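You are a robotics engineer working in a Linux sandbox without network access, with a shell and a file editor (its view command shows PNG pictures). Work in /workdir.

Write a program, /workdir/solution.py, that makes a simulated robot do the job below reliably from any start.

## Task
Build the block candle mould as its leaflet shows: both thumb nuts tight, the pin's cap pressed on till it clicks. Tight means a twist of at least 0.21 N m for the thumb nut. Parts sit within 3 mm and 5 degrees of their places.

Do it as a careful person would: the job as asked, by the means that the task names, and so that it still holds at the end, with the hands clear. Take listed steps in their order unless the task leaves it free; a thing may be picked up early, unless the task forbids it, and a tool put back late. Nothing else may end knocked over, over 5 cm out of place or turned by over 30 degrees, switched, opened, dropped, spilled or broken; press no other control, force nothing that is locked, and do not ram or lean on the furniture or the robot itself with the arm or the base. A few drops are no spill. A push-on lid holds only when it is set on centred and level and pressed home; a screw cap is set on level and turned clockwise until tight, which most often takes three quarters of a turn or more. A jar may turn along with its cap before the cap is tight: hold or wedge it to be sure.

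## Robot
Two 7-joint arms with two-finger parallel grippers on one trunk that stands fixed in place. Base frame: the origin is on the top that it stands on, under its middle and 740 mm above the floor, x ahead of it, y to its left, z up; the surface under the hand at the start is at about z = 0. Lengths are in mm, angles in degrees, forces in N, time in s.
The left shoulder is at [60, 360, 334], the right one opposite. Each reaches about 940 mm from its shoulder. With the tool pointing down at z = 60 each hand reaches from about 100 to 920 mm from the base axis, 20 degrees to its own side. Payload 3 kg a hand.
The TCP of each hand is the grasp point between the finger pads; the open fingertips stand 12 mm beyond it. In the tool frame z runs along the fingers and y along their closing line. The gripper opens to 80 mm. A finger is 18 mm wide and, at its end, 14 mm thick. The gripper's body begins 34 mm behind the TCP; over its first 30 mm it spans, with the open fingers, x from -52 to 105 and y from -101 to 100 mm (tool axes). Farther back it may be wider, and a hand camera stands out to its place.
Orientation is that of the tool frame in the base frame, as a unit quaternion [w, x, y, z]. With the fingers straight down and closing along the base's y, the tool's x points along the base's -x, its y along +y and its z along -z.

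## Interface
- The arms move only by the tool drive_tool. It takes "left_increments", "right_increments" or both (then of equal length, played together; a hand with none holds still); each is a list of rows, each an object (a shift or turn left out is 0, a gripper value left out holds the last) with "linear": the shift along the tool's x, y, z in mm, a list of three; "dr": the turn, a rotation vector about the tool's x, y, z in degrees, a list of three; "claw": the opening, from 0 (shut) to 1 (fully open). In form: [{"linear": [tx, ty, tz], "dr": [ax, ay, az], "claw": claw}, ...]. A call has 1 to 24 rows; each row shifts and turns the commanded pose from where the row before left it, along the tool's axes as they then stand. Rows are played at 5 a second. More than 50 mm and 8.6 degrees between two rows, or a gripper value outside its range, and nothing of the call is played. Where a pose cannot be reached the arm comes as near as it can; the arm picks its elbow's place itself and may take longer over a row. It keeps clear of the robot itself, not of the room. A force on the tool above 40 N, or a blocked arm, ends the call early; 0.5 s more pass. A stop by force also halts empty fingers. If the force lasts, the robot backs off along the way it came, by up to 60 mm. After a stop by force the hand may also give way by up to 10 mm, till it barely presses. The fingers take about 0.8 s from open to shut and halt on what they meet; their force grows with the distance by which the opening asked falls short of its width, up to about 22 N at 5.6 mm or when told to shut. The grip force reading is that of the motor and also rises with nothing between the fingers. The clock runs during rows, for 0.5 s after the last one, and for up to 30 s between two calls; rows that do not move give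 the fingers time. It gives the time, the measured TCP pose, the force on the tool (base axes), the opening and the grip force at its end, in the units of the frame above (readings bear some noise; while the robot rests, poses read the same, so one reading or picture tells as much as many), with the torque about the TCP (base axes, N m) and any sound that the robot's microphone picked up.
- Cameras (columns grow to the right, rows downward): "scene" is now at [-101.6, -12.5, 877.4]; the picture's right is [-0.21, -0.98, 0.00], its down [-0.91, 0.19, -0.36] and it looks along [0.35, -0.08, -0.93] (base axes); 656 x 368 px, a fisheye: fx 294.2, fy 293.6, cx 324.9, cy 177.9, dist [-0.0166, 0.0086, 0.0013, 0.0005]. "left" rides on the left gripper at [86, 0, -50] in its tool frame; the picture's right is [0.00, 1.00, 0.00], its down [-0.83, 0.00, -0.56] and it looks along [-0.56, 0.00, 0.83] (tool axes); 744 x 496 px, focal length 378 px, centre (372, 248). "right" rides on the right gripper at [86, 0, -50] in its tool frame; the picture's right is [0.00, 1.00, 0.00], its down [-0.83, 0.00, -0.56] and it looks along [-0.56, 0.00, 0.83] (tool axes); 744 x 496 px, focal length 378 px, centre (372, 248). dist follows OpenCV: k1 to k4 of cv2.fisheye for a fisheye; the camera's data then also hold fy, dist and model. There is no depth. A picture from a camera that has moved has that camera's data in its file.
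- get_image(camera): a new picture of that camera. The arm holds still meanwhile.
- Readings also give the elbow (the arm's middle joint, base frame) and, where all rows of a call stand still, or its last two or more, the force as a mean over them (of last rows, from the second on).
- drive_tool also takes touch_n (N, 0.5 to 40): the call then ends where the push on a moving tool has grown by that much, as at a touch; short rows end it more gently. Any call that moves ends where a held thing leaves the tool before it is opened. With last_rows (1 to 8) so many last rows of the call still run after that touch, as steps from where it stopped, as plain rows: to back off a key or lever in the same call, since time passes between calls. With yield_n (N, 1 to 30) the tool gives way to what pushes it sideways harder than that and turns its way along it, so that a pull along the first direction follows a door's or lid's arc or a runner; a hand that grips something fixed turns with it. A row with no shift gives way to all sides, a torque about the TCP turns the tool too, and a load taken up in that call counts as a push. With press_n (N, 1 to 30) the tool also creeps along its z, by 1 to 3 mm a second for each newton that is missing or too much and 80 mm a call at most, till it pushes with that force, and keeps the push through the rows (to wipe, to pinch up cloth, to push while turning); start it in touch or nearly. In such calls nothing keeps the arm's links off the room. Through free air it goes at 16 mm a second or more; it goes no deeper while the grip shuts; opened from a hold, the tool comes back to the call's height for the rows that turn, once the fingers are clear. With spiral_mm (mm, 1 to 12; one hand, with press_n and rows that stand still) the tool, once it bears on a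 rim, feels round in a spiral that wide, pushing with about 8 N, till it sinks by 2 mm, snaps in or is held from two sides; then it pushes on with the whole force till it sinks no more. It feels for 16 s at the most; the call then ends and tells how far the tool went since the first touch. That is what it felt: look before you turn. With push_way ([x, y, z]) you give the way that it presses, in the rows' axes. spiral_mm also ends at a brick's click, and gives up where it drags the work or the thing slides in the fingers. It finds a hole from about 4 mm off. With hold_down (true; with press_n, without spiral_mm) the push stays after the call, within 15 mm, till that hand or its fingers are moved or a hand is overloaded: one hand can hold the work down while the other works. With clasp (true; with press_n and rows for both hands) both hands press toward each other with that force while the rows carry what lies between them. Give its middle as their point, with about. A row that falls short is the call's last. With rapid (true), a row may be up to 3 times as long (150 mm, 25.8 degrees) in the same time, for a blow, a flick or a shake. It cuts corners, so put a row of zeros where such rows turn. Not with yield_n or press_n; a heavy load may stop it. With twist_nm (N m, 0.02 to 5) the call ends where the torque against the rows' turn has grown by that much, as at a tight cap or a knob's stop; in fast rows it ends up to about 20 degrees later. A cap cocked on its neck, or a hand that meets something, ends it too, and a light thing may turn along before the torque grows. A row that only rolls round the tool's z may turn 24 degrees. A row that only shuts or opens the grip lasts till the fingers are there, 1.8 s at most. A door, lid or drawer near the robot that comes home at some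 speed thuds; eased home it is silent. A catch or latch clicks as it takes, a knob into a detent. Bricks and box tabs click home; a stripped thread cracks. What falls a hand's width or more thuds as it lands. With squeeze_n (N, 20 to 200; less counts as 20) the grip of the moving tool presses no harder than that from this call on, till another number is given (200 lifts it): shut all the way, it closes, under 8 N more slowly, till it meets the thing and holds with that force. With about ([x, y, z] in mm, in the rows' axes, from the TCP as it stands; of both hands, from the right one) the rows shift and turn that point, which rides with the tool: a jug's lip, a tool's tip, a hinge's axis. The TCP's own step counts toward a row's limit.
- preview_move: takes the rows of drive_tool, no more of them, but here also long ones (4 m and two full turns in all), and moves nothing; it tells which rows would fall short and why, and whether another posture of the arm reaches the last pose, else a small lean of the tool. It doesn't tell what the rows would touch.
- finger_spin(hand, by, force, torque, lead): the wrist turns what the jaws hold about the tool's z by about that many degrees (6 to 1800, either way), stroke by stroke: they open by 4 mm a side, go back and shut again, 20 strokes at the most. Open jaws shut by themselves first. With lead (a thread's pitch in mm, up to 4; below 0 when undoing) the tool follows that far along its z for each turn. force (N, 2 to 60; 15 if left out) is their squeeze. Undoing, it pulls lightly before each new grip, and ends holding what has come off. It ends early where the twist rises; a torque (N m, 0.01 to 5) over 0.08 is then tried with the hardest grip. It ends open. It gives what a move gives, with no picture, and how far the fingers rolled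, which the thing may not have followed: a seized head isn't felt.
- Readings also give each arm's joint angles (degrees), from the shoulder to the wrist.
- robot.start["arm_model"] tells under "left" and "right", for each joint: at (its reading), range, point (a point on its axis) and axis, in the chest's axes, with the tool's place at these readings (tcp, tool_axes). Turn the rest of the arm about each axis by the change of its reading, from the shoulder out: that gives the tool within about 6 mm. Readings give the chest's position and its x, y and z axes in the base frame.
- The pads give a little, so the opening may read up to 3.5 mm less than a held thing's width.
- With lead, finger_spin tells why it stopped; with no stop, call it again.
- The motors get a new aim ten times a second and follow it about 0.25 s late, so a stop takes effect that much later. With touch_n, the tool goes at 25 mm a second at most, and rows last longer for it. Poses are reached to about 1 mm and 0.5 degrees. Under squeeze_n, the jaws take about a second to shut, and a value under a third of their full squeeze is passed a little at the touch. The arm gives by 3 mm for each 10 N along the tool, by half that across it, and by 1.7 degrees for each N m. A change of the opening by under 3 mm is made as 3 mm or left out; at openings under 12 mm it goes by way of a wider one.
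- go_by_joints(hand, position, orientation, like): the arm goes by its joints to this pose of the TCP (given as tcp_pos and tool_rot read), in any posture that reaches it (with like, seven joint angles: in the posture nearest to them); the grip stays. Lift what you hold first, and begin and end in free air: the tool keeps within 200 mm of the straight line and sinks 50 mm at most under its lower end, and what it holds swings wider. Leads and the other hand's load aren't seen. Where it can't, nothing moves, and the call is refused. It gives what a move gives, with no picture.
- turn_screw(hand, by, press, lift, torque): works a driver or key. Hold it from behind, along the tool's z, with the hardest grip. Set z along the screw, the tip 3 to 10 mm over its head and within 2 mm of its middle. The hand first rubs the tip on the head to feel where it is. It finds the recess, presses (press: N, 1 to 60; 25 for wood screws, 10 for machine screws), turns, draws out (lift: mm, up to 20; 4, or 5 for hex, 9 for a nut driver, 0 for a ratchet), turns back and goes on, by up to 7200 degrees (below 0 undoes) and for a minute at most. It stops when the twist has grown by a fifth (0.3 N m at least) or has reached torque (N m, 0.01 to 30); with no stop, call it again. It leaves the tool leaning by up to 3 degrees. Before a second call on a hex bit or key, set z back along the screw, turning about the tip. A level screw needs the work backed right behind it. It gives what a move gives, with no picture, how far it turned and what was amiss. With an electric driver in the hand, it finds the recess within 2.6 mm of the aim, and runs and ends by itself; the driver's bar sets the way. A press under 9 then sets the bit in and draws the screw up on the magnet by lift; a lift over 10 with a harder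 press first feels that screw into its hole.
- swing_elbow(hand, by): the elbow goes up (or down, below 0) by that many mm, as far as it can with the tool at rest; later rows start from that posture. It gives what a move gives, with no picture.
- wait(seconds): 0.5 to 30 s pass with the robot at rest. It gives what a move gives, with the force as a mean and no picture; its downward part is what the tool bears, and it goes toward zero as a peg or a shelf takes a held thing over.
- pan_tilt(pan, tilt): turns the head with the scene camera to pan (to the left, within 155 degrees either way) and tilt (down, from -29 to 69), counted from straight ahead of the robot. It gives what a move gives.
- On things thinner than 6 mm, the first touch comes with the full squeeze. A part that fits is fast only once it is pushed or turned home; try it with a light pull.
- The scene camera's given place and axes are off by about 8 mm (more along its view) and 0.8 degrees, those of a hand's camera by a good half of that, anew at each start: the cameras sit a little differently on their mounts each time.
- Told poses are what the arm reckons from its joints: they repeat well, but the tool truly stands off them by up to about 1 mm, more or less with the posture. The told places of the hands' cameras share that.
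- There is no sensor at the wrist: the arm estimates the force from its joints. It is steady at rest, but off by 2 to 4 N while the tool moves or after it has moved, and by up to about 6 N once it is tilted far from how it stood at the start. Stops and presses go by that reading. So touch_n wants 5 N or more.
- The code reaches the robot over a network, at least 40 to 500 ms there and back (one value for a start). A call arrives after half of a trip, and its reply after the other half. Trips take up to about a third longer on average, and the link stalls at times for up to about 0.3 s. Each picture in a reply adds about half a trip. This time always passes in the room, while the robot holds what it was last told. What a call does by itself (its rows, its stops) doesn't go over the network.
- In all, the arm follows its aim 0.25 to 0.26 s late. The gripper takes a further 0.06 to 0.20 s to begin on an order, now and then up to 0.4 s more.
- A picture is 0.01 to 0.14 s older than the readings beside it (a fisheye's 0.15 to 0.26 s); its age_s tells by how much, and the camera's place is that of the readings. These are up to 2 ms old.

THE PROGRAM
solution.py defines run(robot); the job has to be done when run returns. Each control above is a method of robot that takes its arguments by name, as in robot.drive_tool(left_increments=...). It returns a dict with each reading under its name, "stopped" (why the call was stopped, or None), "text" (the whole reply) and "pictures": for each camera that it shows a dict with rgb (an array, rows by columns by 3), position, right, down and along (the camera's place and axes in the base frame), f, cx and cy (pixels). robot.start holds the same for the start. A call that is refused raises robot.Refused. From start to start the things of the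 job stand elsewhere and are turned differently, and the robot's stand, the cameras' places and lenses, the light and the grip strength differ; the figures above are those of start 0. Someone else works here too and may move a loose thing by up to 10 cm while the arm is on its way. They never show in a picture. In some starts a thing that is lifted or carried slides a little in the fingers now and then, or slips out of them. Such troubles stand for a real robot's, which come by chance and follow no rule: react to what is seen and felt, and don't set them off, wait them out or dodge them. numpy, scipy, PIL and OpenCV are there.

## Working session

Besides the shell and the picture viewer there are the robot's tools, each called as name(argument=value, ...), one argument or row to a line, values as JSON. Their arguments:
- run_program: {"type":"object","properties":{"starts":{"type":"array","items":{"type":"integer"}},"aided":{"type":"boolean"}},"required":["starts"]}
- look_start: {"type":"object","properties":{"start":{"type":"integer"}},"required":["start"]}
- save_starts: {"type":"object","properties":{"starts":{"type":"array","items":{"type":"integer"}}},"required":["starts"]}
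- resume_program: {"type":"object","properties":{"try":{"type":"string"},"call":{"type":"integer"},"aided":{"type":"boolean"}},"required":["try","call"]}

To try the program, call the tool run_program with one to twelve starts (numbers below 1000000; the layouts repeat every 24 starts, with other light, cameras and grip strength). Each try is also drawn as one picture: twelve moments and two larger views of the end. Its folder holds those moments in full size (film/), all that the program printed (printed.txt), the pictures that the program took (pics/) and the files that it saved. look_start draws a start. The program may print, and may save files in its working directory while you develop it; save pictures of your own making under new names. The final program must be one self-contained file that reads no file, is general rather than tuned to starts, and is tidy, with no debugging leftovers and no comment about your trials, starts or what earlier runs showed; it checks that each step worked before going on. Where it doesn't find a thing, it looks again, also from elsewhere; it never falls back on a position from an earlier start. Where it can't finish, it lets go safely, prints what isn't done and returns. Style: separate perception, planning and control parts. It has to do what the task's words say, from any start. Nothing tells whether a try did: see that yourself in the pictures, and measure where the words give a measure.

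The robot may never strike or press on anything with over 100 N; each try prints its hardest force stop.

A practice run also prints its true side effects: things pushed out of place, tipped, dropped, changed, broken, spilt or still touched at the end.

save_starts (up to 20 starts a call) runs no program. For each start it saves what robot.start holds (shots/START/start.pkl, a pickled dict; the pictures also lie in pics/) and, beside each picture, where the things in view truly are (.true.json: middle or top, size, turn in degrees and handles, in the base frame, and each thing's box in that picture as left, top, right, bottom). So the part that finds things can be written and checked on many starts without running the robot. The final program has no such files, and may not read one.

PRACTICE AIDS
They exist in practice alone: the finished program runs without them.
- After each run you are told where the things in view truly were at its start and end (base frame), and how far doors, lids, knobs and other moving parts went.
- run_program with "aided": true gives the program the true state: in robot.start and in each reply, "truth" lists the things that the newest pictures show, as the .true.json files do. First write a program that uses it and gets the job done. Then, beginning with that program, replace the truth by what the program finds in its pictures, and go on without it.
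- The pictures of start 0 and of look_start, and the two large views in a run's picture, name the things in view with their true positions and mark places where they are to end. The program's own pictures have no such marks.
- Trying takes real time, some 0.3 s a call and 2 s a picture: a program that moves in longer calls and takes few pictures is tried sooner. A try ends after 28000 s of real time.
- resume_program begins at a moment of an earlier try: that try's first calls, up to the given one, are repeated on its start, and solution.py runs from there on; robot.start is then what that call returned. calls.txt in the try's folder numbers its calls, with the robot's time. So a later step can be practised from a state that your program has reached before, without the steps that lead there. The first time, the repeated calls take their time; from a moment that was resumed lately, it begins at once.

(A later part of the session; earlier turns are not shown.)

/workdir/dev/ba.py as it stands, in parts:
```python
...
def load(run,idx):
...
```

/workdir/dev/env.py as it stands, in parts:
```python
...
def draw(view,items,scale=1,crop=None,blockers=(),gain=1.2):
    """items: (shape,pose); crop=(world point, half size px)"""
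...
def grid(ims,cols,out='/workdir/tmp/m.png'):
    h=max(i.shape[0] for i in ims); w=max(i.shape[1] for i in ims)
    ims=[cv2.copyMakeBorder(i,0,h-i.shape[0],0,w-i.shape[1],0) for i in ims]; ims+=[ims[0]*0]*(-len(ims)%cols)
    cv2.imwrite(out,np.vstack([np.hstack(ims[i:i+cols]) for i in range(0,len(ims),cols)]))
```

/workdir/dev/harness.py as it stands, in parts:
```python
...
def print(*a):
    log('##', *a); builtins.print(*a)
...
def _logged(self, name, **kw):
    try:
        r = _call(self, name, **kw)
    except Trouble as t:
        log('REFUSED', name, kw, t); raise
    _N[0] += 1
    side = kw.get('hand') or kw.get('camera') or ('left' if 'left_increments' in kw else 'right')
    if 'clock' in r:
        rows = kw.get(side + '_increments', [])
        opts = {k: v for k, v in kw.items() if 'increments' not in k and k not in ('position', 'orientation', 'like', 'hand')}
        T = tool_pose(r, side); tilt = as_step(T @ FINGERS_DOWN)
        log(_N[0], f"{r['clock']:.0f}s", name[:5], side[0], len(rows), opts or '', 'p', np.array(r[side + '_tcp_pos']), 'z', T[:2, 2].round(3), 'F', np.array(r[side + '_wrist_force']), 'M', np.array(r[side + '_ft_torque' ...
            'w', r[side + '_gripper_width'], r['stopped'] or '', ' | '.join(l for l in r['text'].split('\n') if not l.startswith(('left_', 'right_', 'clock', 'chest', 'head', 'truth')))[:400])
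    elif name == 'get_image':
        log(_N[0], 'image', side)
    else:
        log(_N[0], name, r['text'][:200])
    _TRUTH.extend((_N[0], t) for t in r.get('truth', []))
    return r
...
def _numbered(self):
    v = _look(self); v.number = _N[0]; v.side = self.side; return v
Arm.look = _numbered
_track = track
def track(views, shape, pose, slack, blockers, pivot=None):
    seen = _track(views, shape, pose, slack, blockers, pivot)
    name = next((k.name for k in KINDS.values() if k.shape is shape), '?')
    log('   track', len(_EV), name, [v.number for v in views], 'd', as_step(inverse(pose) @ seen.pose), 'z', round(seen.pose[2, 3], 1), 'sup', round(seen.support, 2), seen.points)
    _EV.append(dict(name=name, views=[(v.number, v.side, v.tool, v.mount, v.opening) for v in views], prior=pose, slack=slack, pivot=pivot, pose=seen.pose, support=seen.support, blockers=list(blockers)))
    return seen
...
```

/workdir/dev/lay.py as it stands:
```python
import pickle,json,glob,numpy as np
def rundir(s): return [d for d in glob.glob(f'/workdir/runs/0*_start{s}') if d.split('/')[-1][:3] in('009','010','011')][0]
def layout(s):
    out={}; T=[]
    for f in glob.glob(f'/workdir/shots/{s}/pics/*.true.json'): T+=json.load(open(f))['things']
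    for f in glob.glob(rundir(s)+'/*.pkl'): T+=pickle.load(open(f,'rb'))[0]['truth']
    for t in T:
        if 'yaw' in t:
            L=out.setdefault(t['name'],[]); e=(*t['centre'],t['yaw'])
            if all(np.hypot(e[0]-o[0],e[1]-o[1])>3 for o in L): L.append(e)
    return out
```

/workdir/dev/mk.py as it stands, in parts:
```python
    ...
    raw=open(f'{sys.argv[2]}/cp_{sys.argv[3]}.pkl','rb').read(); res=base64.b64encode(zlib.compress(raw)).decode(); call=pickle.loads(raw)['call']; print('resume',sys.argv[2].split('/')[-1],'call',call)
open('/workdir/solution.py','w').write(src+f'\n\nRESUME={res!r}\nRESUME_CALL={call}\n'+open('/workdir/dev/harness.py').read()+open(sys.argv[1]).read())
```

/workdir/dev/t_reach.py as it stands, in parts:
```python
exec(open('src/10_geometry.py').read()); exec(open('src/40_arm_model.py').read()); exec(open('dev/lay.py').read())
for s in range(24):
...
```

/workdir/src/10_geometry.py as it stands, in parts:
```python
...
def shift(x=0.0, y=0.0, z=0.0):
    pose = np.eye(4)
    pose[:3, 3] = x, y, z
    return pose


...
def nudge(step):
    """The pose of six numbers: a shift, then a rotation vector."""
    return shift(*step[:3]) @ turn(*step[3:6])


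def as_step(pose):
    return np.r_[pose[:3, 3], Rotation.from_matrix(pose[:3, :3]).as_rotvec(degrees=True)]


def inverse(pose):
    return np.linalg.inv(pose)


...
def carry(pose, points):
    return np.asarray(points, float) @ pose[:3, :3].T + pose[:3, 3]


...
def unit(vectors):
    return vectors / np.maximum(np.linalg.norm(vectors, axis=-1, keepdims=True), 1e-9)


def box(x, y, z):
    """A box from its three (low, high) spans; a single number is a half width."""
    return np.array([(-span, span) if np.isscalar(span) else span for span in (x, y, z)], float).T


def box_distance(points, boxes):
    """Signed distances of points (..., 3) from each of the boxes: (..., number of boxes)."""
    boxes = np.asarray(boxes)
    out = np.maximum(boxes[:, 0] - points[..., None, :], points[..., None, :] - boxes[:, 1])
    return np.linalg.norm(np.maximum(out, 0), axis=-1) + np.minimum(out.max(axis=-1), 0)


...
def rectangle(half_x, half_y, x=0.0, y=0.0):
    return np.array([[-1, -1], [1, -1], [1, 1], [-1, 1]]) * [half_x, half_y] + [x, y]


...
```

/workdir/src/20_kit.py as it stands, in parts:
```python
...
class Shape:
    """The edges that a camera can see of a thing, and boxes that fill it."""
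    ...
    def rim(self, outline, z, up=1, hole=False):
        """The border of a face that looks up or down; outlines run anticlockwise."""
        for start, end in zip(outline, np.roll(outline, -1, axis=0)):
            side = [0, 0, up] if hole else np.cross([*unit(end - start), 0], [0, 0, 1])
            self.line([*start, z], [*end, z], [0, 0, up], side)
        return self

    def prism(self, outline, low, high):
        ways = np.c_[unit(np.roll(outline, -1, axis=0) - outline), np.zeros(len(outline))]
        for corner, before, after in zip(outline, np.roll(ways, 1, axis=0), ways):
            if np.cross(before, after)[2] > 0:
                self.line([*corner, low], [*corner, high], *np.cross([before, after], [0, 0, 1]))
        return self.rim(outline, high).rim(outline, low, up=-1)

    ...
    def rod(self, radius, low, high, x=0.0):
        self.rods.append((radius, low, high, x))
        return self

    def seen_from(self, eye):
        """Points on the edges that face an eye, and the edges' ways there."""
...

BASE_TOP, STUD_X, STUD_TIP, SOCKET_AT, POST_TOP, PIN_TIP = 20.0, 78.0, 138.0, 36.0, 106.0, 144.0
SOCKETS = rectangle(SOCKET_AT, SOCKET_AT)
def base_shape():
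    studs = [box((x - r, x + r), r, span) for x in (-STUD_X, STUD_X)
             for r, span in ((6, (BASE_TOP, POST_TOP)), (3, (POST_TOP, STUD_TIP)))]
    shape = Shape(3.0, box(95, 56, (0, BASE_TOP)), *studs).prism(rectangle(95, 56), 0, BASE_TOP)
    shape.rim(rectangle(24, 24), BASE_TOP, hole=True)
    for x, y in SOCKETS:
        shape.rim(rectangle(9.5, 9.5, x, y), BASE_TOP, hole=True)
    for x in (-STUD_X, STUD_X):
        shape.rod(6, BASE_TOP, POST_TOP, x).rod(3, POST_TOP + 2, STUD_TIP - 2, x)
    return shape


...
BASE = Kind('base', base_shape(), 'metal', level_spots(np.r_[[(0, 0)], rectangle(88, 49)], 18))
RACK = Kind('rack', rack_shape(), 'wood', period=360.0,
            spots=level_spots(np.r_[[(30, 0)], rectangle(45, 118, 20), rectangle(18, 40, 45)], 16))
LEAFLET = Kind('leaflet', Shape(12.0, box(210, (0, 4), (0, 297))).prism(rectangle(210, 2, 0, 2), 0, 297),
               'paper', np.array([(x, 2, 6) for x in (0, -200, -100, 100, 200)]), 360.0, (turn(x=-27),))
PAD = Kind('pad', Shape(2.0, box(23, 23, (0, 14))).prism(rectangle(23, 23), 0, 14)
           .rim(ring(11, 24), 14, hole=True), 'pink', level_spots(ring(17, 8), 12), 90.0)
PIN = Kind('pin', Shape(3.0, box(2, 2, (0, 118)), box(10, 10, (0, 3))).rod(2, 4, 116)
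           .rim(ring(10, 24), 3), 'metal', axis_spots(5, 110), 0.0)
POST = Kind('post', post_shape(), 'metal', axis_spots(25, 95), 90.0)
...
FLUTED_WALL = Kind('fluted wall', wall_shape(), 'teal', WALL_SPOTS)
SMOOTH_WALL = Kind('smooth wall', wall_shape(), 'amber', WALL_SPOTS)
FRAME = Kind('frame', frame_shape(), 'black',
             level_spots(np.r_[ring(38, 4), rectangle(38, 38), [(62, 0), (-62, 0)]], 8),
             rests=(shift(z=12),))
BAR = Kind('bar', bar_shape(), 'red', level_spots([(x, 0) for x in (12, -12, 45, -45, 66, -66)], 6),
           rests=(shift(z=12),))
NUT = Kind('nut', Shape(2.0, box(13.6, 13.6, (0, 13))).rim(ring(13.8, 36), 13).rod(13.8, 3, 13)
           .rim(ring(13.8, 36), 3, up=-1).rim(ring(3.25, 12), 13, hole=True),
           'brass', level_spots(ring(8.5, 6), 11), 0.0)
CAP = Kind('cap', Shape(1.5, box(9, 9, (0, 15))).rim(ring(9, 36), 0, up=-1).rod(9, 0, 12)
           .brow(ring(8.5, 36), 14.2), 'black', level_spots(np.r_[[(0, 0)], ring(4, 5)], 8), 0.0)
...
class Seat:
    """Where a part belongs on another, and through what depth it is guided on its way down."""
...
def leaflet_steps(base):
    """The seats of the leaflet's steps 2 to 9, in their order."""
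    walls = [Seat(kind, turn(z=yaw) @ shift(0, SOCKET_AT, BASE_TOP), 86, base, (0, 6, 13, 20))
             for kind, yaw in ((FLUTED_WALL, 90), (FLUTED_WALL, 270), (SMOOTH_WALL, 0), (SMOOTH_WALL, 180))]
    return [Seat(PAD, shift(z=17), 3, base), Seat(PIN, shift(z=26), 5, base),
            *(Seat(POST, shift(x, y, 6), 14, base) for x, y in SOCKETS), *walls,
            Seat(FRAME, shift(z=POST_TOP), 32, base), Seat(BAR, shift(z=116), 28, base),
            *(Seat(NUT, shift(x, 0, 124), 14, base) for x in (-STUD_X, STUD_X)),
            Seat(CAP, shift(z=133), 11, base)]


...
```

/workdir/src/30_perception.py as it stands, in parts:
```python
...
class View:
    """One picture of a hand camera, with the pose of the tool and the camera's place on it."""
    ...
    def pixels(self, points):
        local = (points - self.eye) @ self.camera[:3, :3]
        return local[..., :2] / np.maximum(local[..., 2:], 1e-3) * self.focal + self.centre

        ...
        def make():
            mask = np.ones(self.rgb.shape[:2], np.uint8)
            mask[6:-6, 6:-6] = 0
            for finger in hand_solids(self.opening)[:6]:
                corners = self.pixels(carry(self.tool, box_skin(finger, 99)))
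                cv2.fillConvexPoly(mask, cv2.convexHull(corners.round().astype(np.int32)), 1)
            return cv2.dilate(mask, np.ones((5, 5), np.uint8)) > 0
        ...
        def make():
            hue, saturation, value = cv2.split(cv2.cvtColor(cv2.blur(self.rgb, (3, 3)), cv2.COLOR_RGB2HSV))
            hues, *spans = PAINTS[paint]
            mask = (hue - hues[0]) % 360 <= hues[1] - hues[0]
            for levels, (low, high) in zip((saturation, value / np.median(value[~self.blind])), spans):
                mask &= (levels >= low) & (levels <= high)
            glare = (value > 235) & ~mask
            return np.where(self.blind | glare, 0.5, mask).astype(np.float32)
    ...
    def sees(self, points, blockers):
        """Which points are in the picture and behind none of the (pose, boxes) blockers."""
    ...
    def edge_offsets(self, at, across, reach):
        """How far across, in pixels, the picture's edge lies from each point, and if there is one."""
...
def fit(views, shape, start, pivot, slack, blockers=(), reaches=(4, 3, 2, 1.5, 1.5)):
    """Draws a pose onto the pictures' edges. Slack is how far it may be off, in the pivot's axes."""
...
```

```bash
cd /workdir; export OMP_NUM_THREADS=1; cat > dev/ev.py <<'E'
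exec(open('/workdir/dev/env.py').read())
KINDS = {k.name: k for k in (BASE, RACK, LEAFLET, PAD, PIN, POST, FLUTED_WALL, SMOOTH_WALL, FRAME, BAR, NUT, CAP)}
def rd(x): return x if '/' in x else sorted(glob.glob(f'/workdir/runs/{x}*'))[0]
def events(d): return pickle.load(open(rd(d)+'/events.pkl','rb'))['ev']
def evview(d,v):
    n,side,tool,mount,op=v; f=f'{rd(d)}/pics/{n:03d}_{side}'
    j=json.load(open(f+'.json')); j['rgb']=cv2.imread(f+'.png')[:,:,::-1]; return View(j,tool,mount,op)
if __name__=='__main__' and sys.argv[0].endswith('ev.py'):
    # ev.py run scale half  ids(a+b)...
    d=sys.argv[1]; E=events(d); sc=float(sys.argv[2]); h=int(sys.argv[3]); ims=[]
    for a in sys.argv[4:]:
        es=[E[int(i)] for i in a.split('+')]; v=evview(d,es[0]['views'][-1]); e=es[-1]
        c=e['pose'][:3,3] if e['pivot'] is None else e['pivot'][:3,3]
        ims.append(draw(v,[(KINDS[x['name']].shape,x['pose']) for x in es],sc,(c,h) if h else None,e['blockers'] if len(es)==1 else ()))
    grid(ims,min(len(ims),max(1,int(1600//ims[0].shape[1]))))
E
cat runs/012_start2/log.txt | cut -c1-260 | sed -n '1,14p;34,60p'; ls runs/012_start2/pics | head -12; python3 dev/ev.py 012_start2 3 120 1 3 5 8
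```

```text
1 1s drive l 4  p [518.6 164.3 399.5] z [0. 0.] F [0.3 0.4 0.6] M [-0.04  0.01 -0.07] w 80.0  left joints allow a turn about the tool's z of: [230.0, -100.0]
2 3s drive r 4  p [ 397.2 -323.5  400.2] z [0. 0.] F [0.6 1.8 1.8] M [-0.08 -0.13  0.13] w 80.0  right joints allow a turn about the tool's z of: [170.0, -280.0]
3 5s go_by l 0  p [300.1 369.9 539.7] z [-0.  0.] F [ 2.  -1.2  0. ] M [0.21 0.28 0.02] w 80.0  
4 7s go_by r 0  p [ 390.4 -429.7  509. ] z [-0.56 -0.  ] F [ 1.6 -1.1  0.9] M [ 0.13  0.02 -0.02] w 80.0  
5 8s drive r 1  p [ 390.3 -429.6  509.2] z [-0.56 -0.  ] F [ 1.7 -1.3  1. ] M [0.15 0.03 0.  ] w 80.0  right joints allow a turn about the tool's z of: [130.0, -210.0]
6 image right
7 10s go_by r 0  p [390.  -59.3 509.3] z [-0.56 -0.  ] F [ 0.8 -0.9 -0.2] M [ 0.31 -0.09 -0.02] w 80.0  
8 11s drive r 1  p [390.2 -59.7 509.4] z [-0.56  0.  ] F [ 0.8 -0.9 -0.2] M [ 0.3  -0.1  -0.01] w 80.0  right joints allow a turn about the tool's z of: [80.0, -240.0]
9 image right
10 19s go_by r 0  p [415.9 -89.3 328.7] z [-0.45 -0.34] F [ 0.9 -1.2  1. ] M [0.12 0.25 0.07] w 80.0  
11 19s drive r 1  p [415.9 -89.4 328.7] z [-0.45 -0.34] F [ 0.9 -1.1  1.1] M [0.12 0.23 0.08] w 80.0  right joints allow a turn about the tool's z of: [110.0, -210.0]
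12 image right
   track 0 base [12] d [ 0.71 -1.99 -2.35 -0.18  0.47  0.01] z -3.2 sup 0.97 424
13 22s go_by r 0  p [ 304.2 -174.1  315. ] z [-0.11 -0.08] F [1.  1.  0.2] M [ 0.09  0.01 -0.04] w 80.0  
28 41s go_by r 0  p [318.2 -72.2 321.3] z [-0.17  0.11] F [-0.4 -0.9  1. ] M [ 0.07 -0.23  0.03] w 80.0  
29 42s drive r 1  p [318.4 -72.3 321.3] z [-0.18  0.11] F [-0.4 -0.8  0.8] M [ 0.07 -0.23  0.02] w 80.0  right joints allow a turn about the tool's z of: [50.0, -340.0]
30 image right
   track 6 base [30] d [ 0.33 -2.41 -2.41 -0.3   0.21 -0.08] z -3.3 sup 0.93 526
31 44s go_by r 0  p [ 386.3 -134.2  330.8] z [-0.06  0.49] F [ 0.8 -0.3  1.4] M [-0.16 -0.1  -0.1 ] w 80.0  
32 45s drive r 1  p [ 386.2 -133.8  330.5] z [-0.06  0.49] F [0.8 0.  1.3] M [-0.25 -0.16 -0.06] w 80.0  right joints allow a turn about the tool's z of: [40.0, -360.0]
33 image right
   track 7 base [33] d [ 1.8  -0.46 -2.3   0.15 -0.19 -0.  ] z -3.1 sup 0.97 416
34 47s go_by r 0  p [454.7 -45.3 344.1] z [-0.49  0.02] F [-0.2 -1.1  1.4] M [ 0.1  -0.22 -0.05] w 80.0  
35 50s go_by r 0  p [501.9 -23.9 292.5] z [-0.65 -0.5 ] F [-0.8 -2.8  1.9] M [ 0.34 -0.03  0.26] w 80.0  
36 50s drive r 1  p [502.1 -24.1 293.1] z [-0.65 -0.49] F [-0.5 -2.8  2.1] M [ 0.3  -0.03  0.13] w 80.0  right joints allow a turn about the tool's z of: [130.0, -240.0]
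37 image right
   track 8 base [37] d [ 0.05 -0.41 -1.95 -0.15  0.67  0.08] z -2.8 sup 0.99 530
   track 9 base [12, 15, 18, 21, 24, 27, 30, 33, 37] d [ 1.96 -1.47  2.51 -0.22  0.27  0.13] z 1.7 sup 0.94 4178
## calibrated 9 0.16 [-0.59 -1.22 -4.8  -0.22  0.22 -0.16] [ 384.79 -112.31    1.66   -0.07    0.05   91.09]
## rack [358.7  91.5   0.2   0.1   0.1 -85.7] 0.76
## frame [ 391.9 -332.7   12.6    0.    -0.    99.7] 0.86
## bar [ 304.9 -347.4   12.6    0.     0.    99.9] 0.64
## pad [ 165.7 -217.2    0.1    0.     0.1    7.5] 0.77
## nut [ 283.9 -117.8    0.4   -0.    -0.     0. ] 0.91
## nut [ 155.9 -145.1    0.5    0.    -0.     0. ] 0.9
## cap [ 231.  -211.5    0.1    0.    -0.     0. ] 0.9
## leaflet [536. -53.   0.] -94 0.62
## leaflet [518. 354.  -0.] -87 0.31
=== checkpoint survey call 37
cpu 17.633832130000002
000_left.json
000_left.png
000_right.json
000_right.png
000_scene.json
000_scene.png
007_right.json
007_right.png
011_right.json
011_right.png
015_right.json
015_right.pngTraceback (most recent call last):
  File "/workdir/dev/ev.py", line 12, in <module>
    es=[E[int(i)] for i in a.split('+')]; v=evview(d,es[0]['views'][-1]); e=es[-1]
                                            ~~~~~~^^^^^^^^^^^^^^^^^^^^^^
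  File "/workdir/dev/ev.py", line 7, in evview
    j=json.load(open(f+'.json')); j['rgb']=cv2.imread(f+'.png')[:,:,::-1]; return View(j,tool,mount,op)
                ~~~~^^^^^^^^^^^
FileNotFoundError: [Errno 2] No such file or directory: '/workdir/runs/012_start2/pics/021_right.json'
```

View /workdir/tmp/m.png

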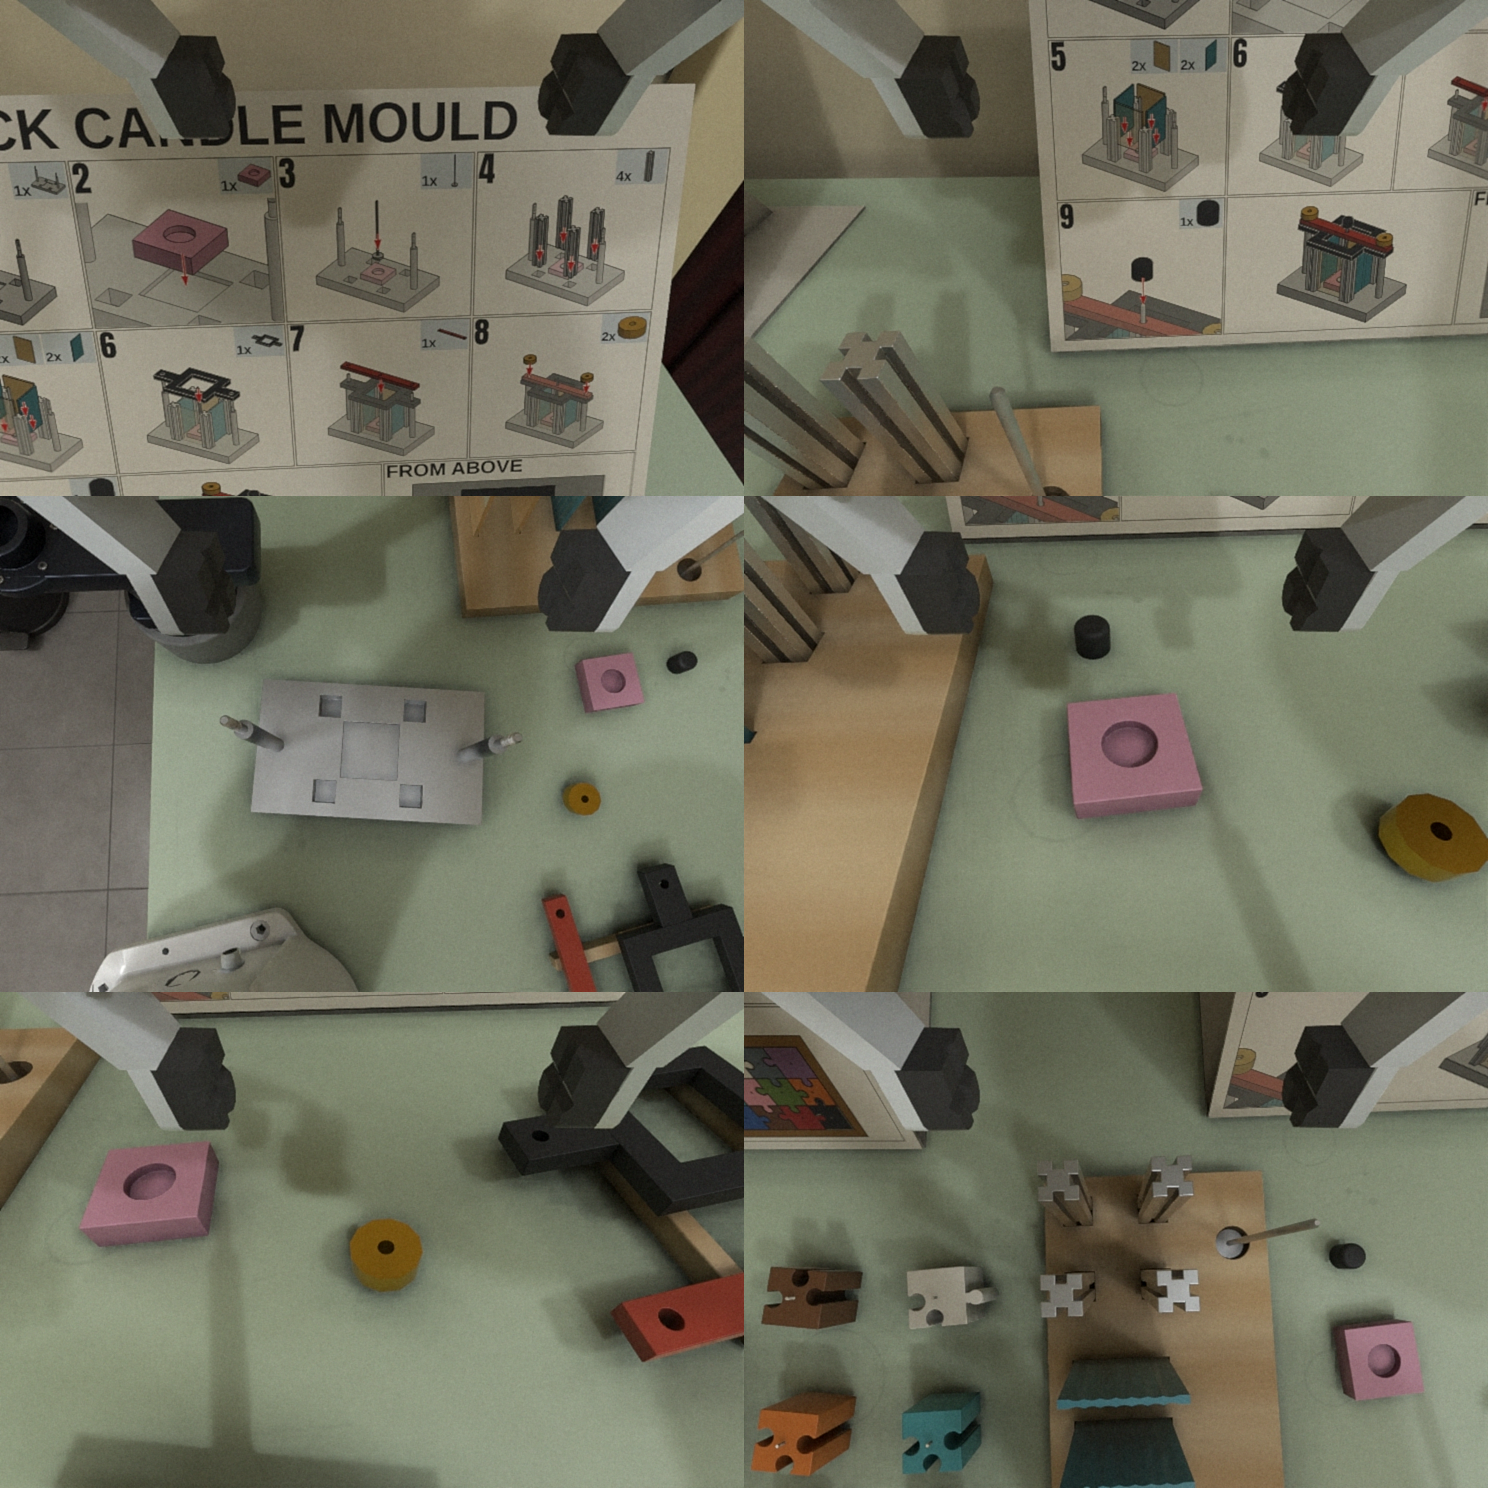

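```bash
cd /workdir; export OMP_NUM_THREADS=1; python3 - <<'E'
s=open('dev/harness.py').read()
s=s.replace("v.side = self.side; return v","v.side = self.side\n    cv2.imwrite(f'v{v.number}.png', v.rgb[:, :, ::-1].astype(np.uint8)); return v")
s=s.replace("(v.number, v.side, v.tool, v.mount, v.opening)","(v.number, (v.focal, *(v.centre + 0.5)), v.tool, v.mount, v.opening)")
s=s.replace("'chest', 'head', 'truth')","'chest', 'head', 'truth', 'left joints', 'right joints')")
open('dev/harness.py','w').write(s)
s=open('dev/ev.py').read()
a=s.index("    n,side,tool"); b=s.index("if __name__")
s=s[:a]+'''    n,k,tool,mount,op=v
    if isinstance(k,str):
        f=f'{rd(d)}/pics/{n+(n-3)//3 if n<35 else n+11:03d}_{k}'; j=json.load(open(f+'.json')); j['rgb']=cv2.imread(f+'.png')[:,:,::-1]
    else: j=dict(f=k[0],cx=k[1],cy=k[2],rgb=cv2.imread(f'{rd(d)}/v{n}.png')[:,:,::-1])
    return View(j,tool,mount,op)
'''+s[b:]
open('dev/ev.py','w').write(s)
E
python3 dev/ev.py 012_start2 3 125 1 3 5 8
```

```text
Traceback (most recent call last):
  File "/workdir/dev/ev.py", line 15, in <module>
    es=[E[int(i)] for i in a.split('+')]; v=evview(d,es[0]['views'][-1]); e=es[-1]
                                            ~~~~~~^^^^^^^^^^^^^^^^^^^^^^
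  File "/workdir/dev/ev.py", line 8, in evview
    f=f'{rd(d)}/pics/{n+(n-3)//3 if n<35 else n+11:03d}_{k}'; j=json.load(open(f+'.json')); j['rgb']=cv2.imread(f+'.png')[:,:,::-1]
                                                                          ~~~~^^^^^^^^^^^
FileNotFoundError: [Errno 2] No such file or directory: '/workdir/runs/012_start2/pics/019_right.json'
```

View /workdir/tmp/m.png

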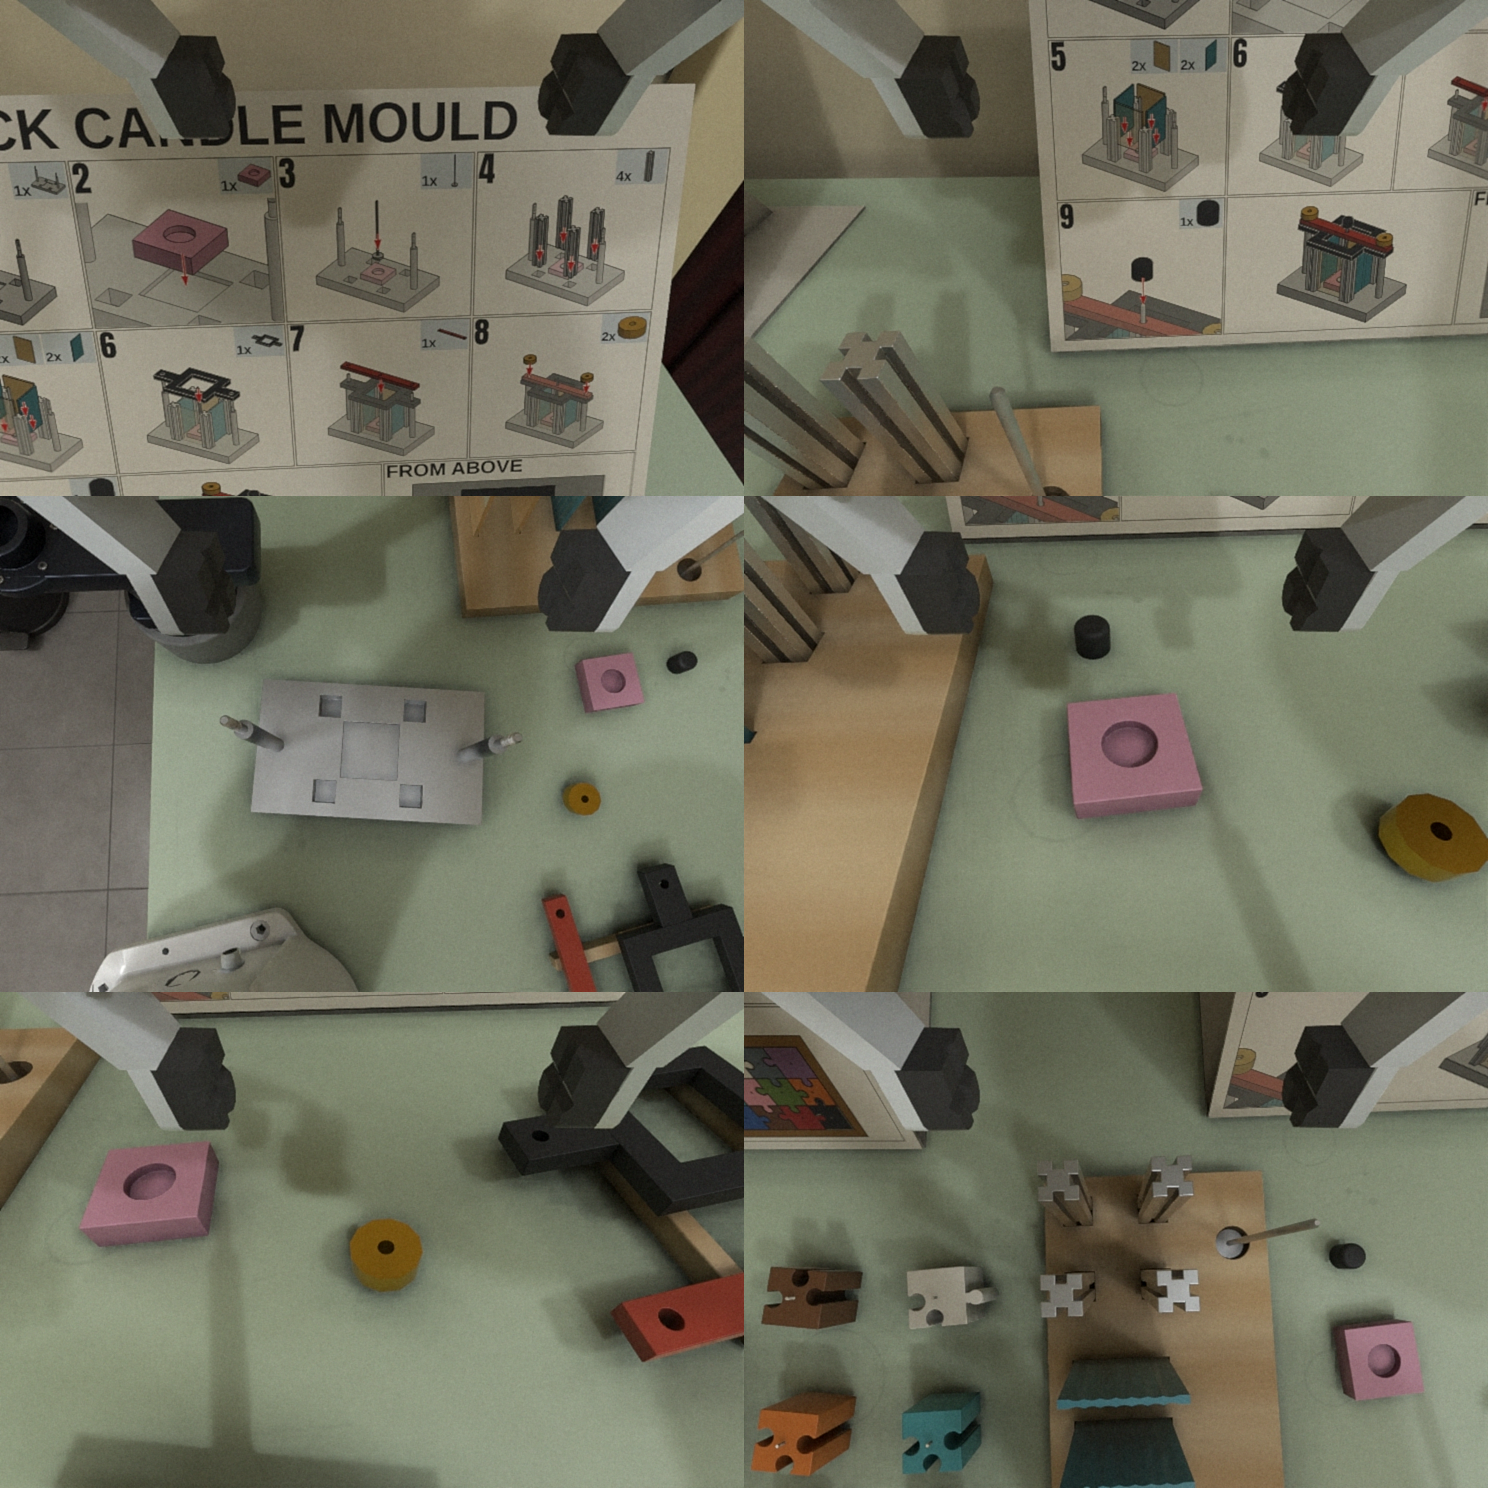

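```bash
cd /workdir; export OMP_NUM_THREADS=1; rm tmp/m.png; ls runs/012_start2/pics | grep png | tr '\n' ' '; python3 - <<'E'
s=open('dev/ev.py').read()
s=s.replace("f=f'{rd(d)}/pics/{n+(n-3)//3 if n<35 else n+11:03d}_{k}';","f=sorted(glob.glob(f'{rd(d)}/pics/*_{k}.png'))[(n-3)//3][:-4];")
s=s.replace("if __name__=='__main__' and sys.argv[0].endswith('ev.py'):","if __name__=='__main__' and sys.argv[0].endswith('ev.py'):\n    import os; os.system('rm -f /workdir/tmp/m.png')")
open('dev/ev.py','w').write(s)
E
python3 dev/ev.py 012_start2 3 125 1 8; ls tmp/m.png
```

```text
000_left.png 000_right.png 000_scene.png 007_right.png 011_right.png 015_right.png 018_right.png 022_right.png 025_right.png 029_right.png 033_right.png 036_right.png 040_right.png 045_right.png tmp/m.png
```

View /workdir/tmp/m.png

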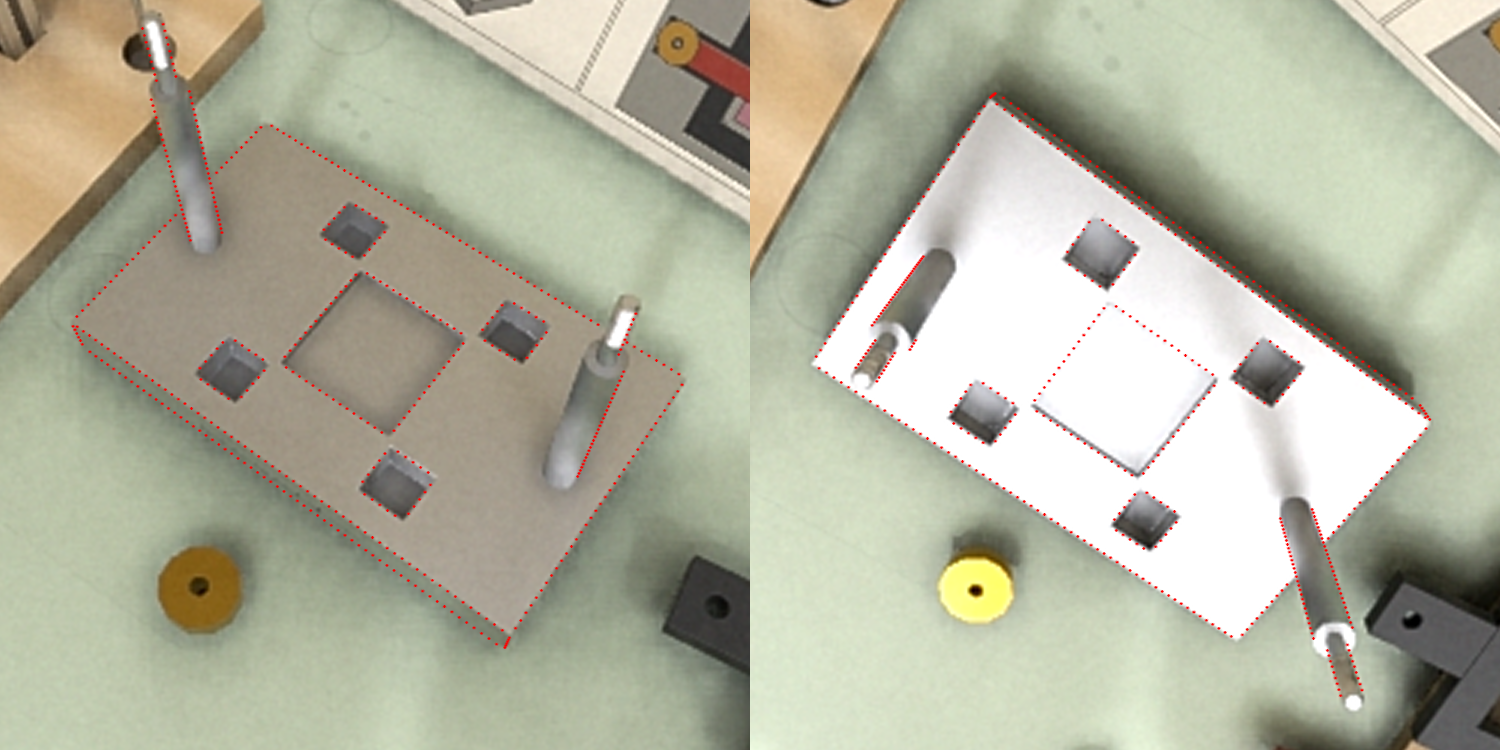

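```bash
cd /workdir; export OMP_NUM_THREADS=1; python3 - <<'E'
p='src/10_geometry.py'; s=open(p).read()
s=s.replace('''def box_distance''','''def drum(radius, span, x=0.0):
    """Boxes that about fill an upright cylinder from within."""
    halves = [radius * np.array([np.cos(angle), np.sin(angle)])
              for angle in np.radians([45] if radius < 4 else [17, 45, 73])]
    return [box((x - along, x + along), across, span) for along, across in halves]


def box_distance''')
open(p,'w').write(s)
p='src/20_kit.py'; s=open(p).read()
s=s.replace('''    studs = [box((x - r, x + r), r, span) for x in (-STUD_X, STUD_X)
             for r, span in ((6, (BASE_TOP, POST_TOP)), (3, (POST_TOP, STUD_TIP)))]''','''    studs = [solid for x in (-STUD_X, STUD_X)
             for solid in drum(6, (BASE_TOP, POST_TOP), x) + drum(3, (POST_TOP, STUD_TIP), x)]''')
s=s.replace("= 20.0, 78.0, 138.0, 36.0, 106.0, 144.0","= 22.0, 78.0, 138.0, 36.0, 108.0, 144.0")
s=s.replace("box(2, 2, (0, 118)), box(10, 10, (0, 3))","*drum(2, (0, 118)), *drum(10, (0, 3))")
s=s.replace("box(13.6, 13.6, (0, 13))","*drum(13.8, (3, 13))").replace("box(9, 9, (0, 15))","*drum(9, (0, 14))")
s=s.replace("Seat(PAD, shift(z=17), 3, base), Seat(PIN, shift(z=26), 5, base)","Seat(PAD, shift(z=19), 3, base), Seat(PIN, shift(z=28), 5, base)")
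s=s.replace("shift(x, y, 6), 14","shift(x, y, 8), 14").replace("shift(z=POST_TOP), 32, base), Seat(BAR, shift(z=116), 28","shift(z=POST_TOP), 30, base), Seat(BAR, shift(z=118), 28").replace("shift(x, 0, 124), 14","shift(x, 0, 126), 12")
open(p,'w').write(s)
E
cat > dev/dims.py <<'E'
exec(open('/workdir/dev/ev.py').read())
def fitdims(pairs,make,p0,names):
    """pairs: list of (view,pose,blockers). per-view pose is free; solves shared shape params"""
    p=np.array(p0,float); poses=[q[1] for q in pairs]
    for it in range(4):
        H=np.eye(len(p))*0.05; g=np.zeros(len(p)); sh=make(p); sup=[]
        for i,(v,_,bl) in enumerate(pairs):
            s=fit([v],sh,poses[i],poses[i],(3,3,3,1,1,1),bl,(2,1.5,1.5)); poses[i]=P=s.pose; sup.append(s.support)
            eye=carry(inverse(P),v.eye); pts,ways=sh.seen_from(eye); ok=v.sees(carry(P,pts),[*bl,(P,sh.solids)])
            at=v.pixels(carry(P,pts)); ac=unit(v.pixels(carry(P,pts+.1*ways))-at)[:,::-1]*[1,-1]
            off,f=v.edge_offsets(at,ac,1.5); w=ok*f/(1+(off/.4)**2)
            J=[((v.pixels(carry(P@nudge(e*.01),pts))-at)*ac).sum(1)/.01 for e in np.eye(6)]
            for e in np.eye(len(p)):
                q=make(p+e*1e-4).seen_from(eye)[0]
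                J.append(((v.pixels(carry(P,q))-at)*ac).sum(1)/1e-4 if len(q)==len(pts) else 0*off)
            J=np.array(J).T; A=J.T*w@J; b=J.T*w@off; K=A[6:,:6]@np.linalg.inv(A[:6,:6]+np.eye(6)*.1)
            H+=A[6:,6:]-K@A[:6,6:]; g+=b[6:]-K@b[:6]
        p=p+np.linalg.solve(H,g)
    print({n:round(x,2) for n,x in zip(names,p)},'sd',(0.3*np.sqrt(np.diag(np.linalg.inv(H)))).round(2),'sup',np.round(np.mean(sup),2)); return poses
def mkbase(p):
    hx,hy,bot,rec,sock,sx,r1,r2=p; S=BASE.shape
    sh=Shape(3.0,box(hx,hy,(bot,BASE_TOP))); sh.solids=np.r_[sh.solids,S.solids[1:]]; sh.prism(rectangle(hx,hy),bot,BASE_TOP).rim(rectangle(rec,rec),BASE_TOP,hole=True)
    for x,y in SOCKETS: sh.rim(rectangle(sock,sock,x,y),BASE_TOP,hole=True)
    for x in(-sx,sx): sh.rod(r1,BASE_TOP,POST_TOP,x).rod(r2,POST_TOP+2,STUD_TIP-2,x)
    return sh
E
cat > tmp/d.py <<'E'
exec(open('/workdir/dev/dims.py').read())
d='012_start2'; E=events(d); e=E[9]; V=[evview(d,v) for v in e['views']]
P=e['pose']@shift(z=-2)
fitdims([(v,P,[]) for v in V],mkbase,[95,56,0.1,24,9.5,78,6,3],'hx hy bot rec sock sx r1 r2'.split())
print(as_step(fit(V,BASE.shape,P,P,(3,3,3,1,1,1)).pose))
E
python3 tmp/d.py
```

```text
{'hx': np.float64(94.92), 'hy': np.float64(56.15), 'bot': np.float64(3.94), 'rec': np.float64(24.05), 'sock': np.float64(9.43), 'sx': np.float64(78.01), 'r1': np.float64(5.86), 'r2': np.float64(2.84)} sd [0.03 0.02 0.19 0.02 0.01 0.04 0.01 0.02] sup 0.95
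[ 384.77 -112.31   -0.32   -0.05    0.06   91.09]
```

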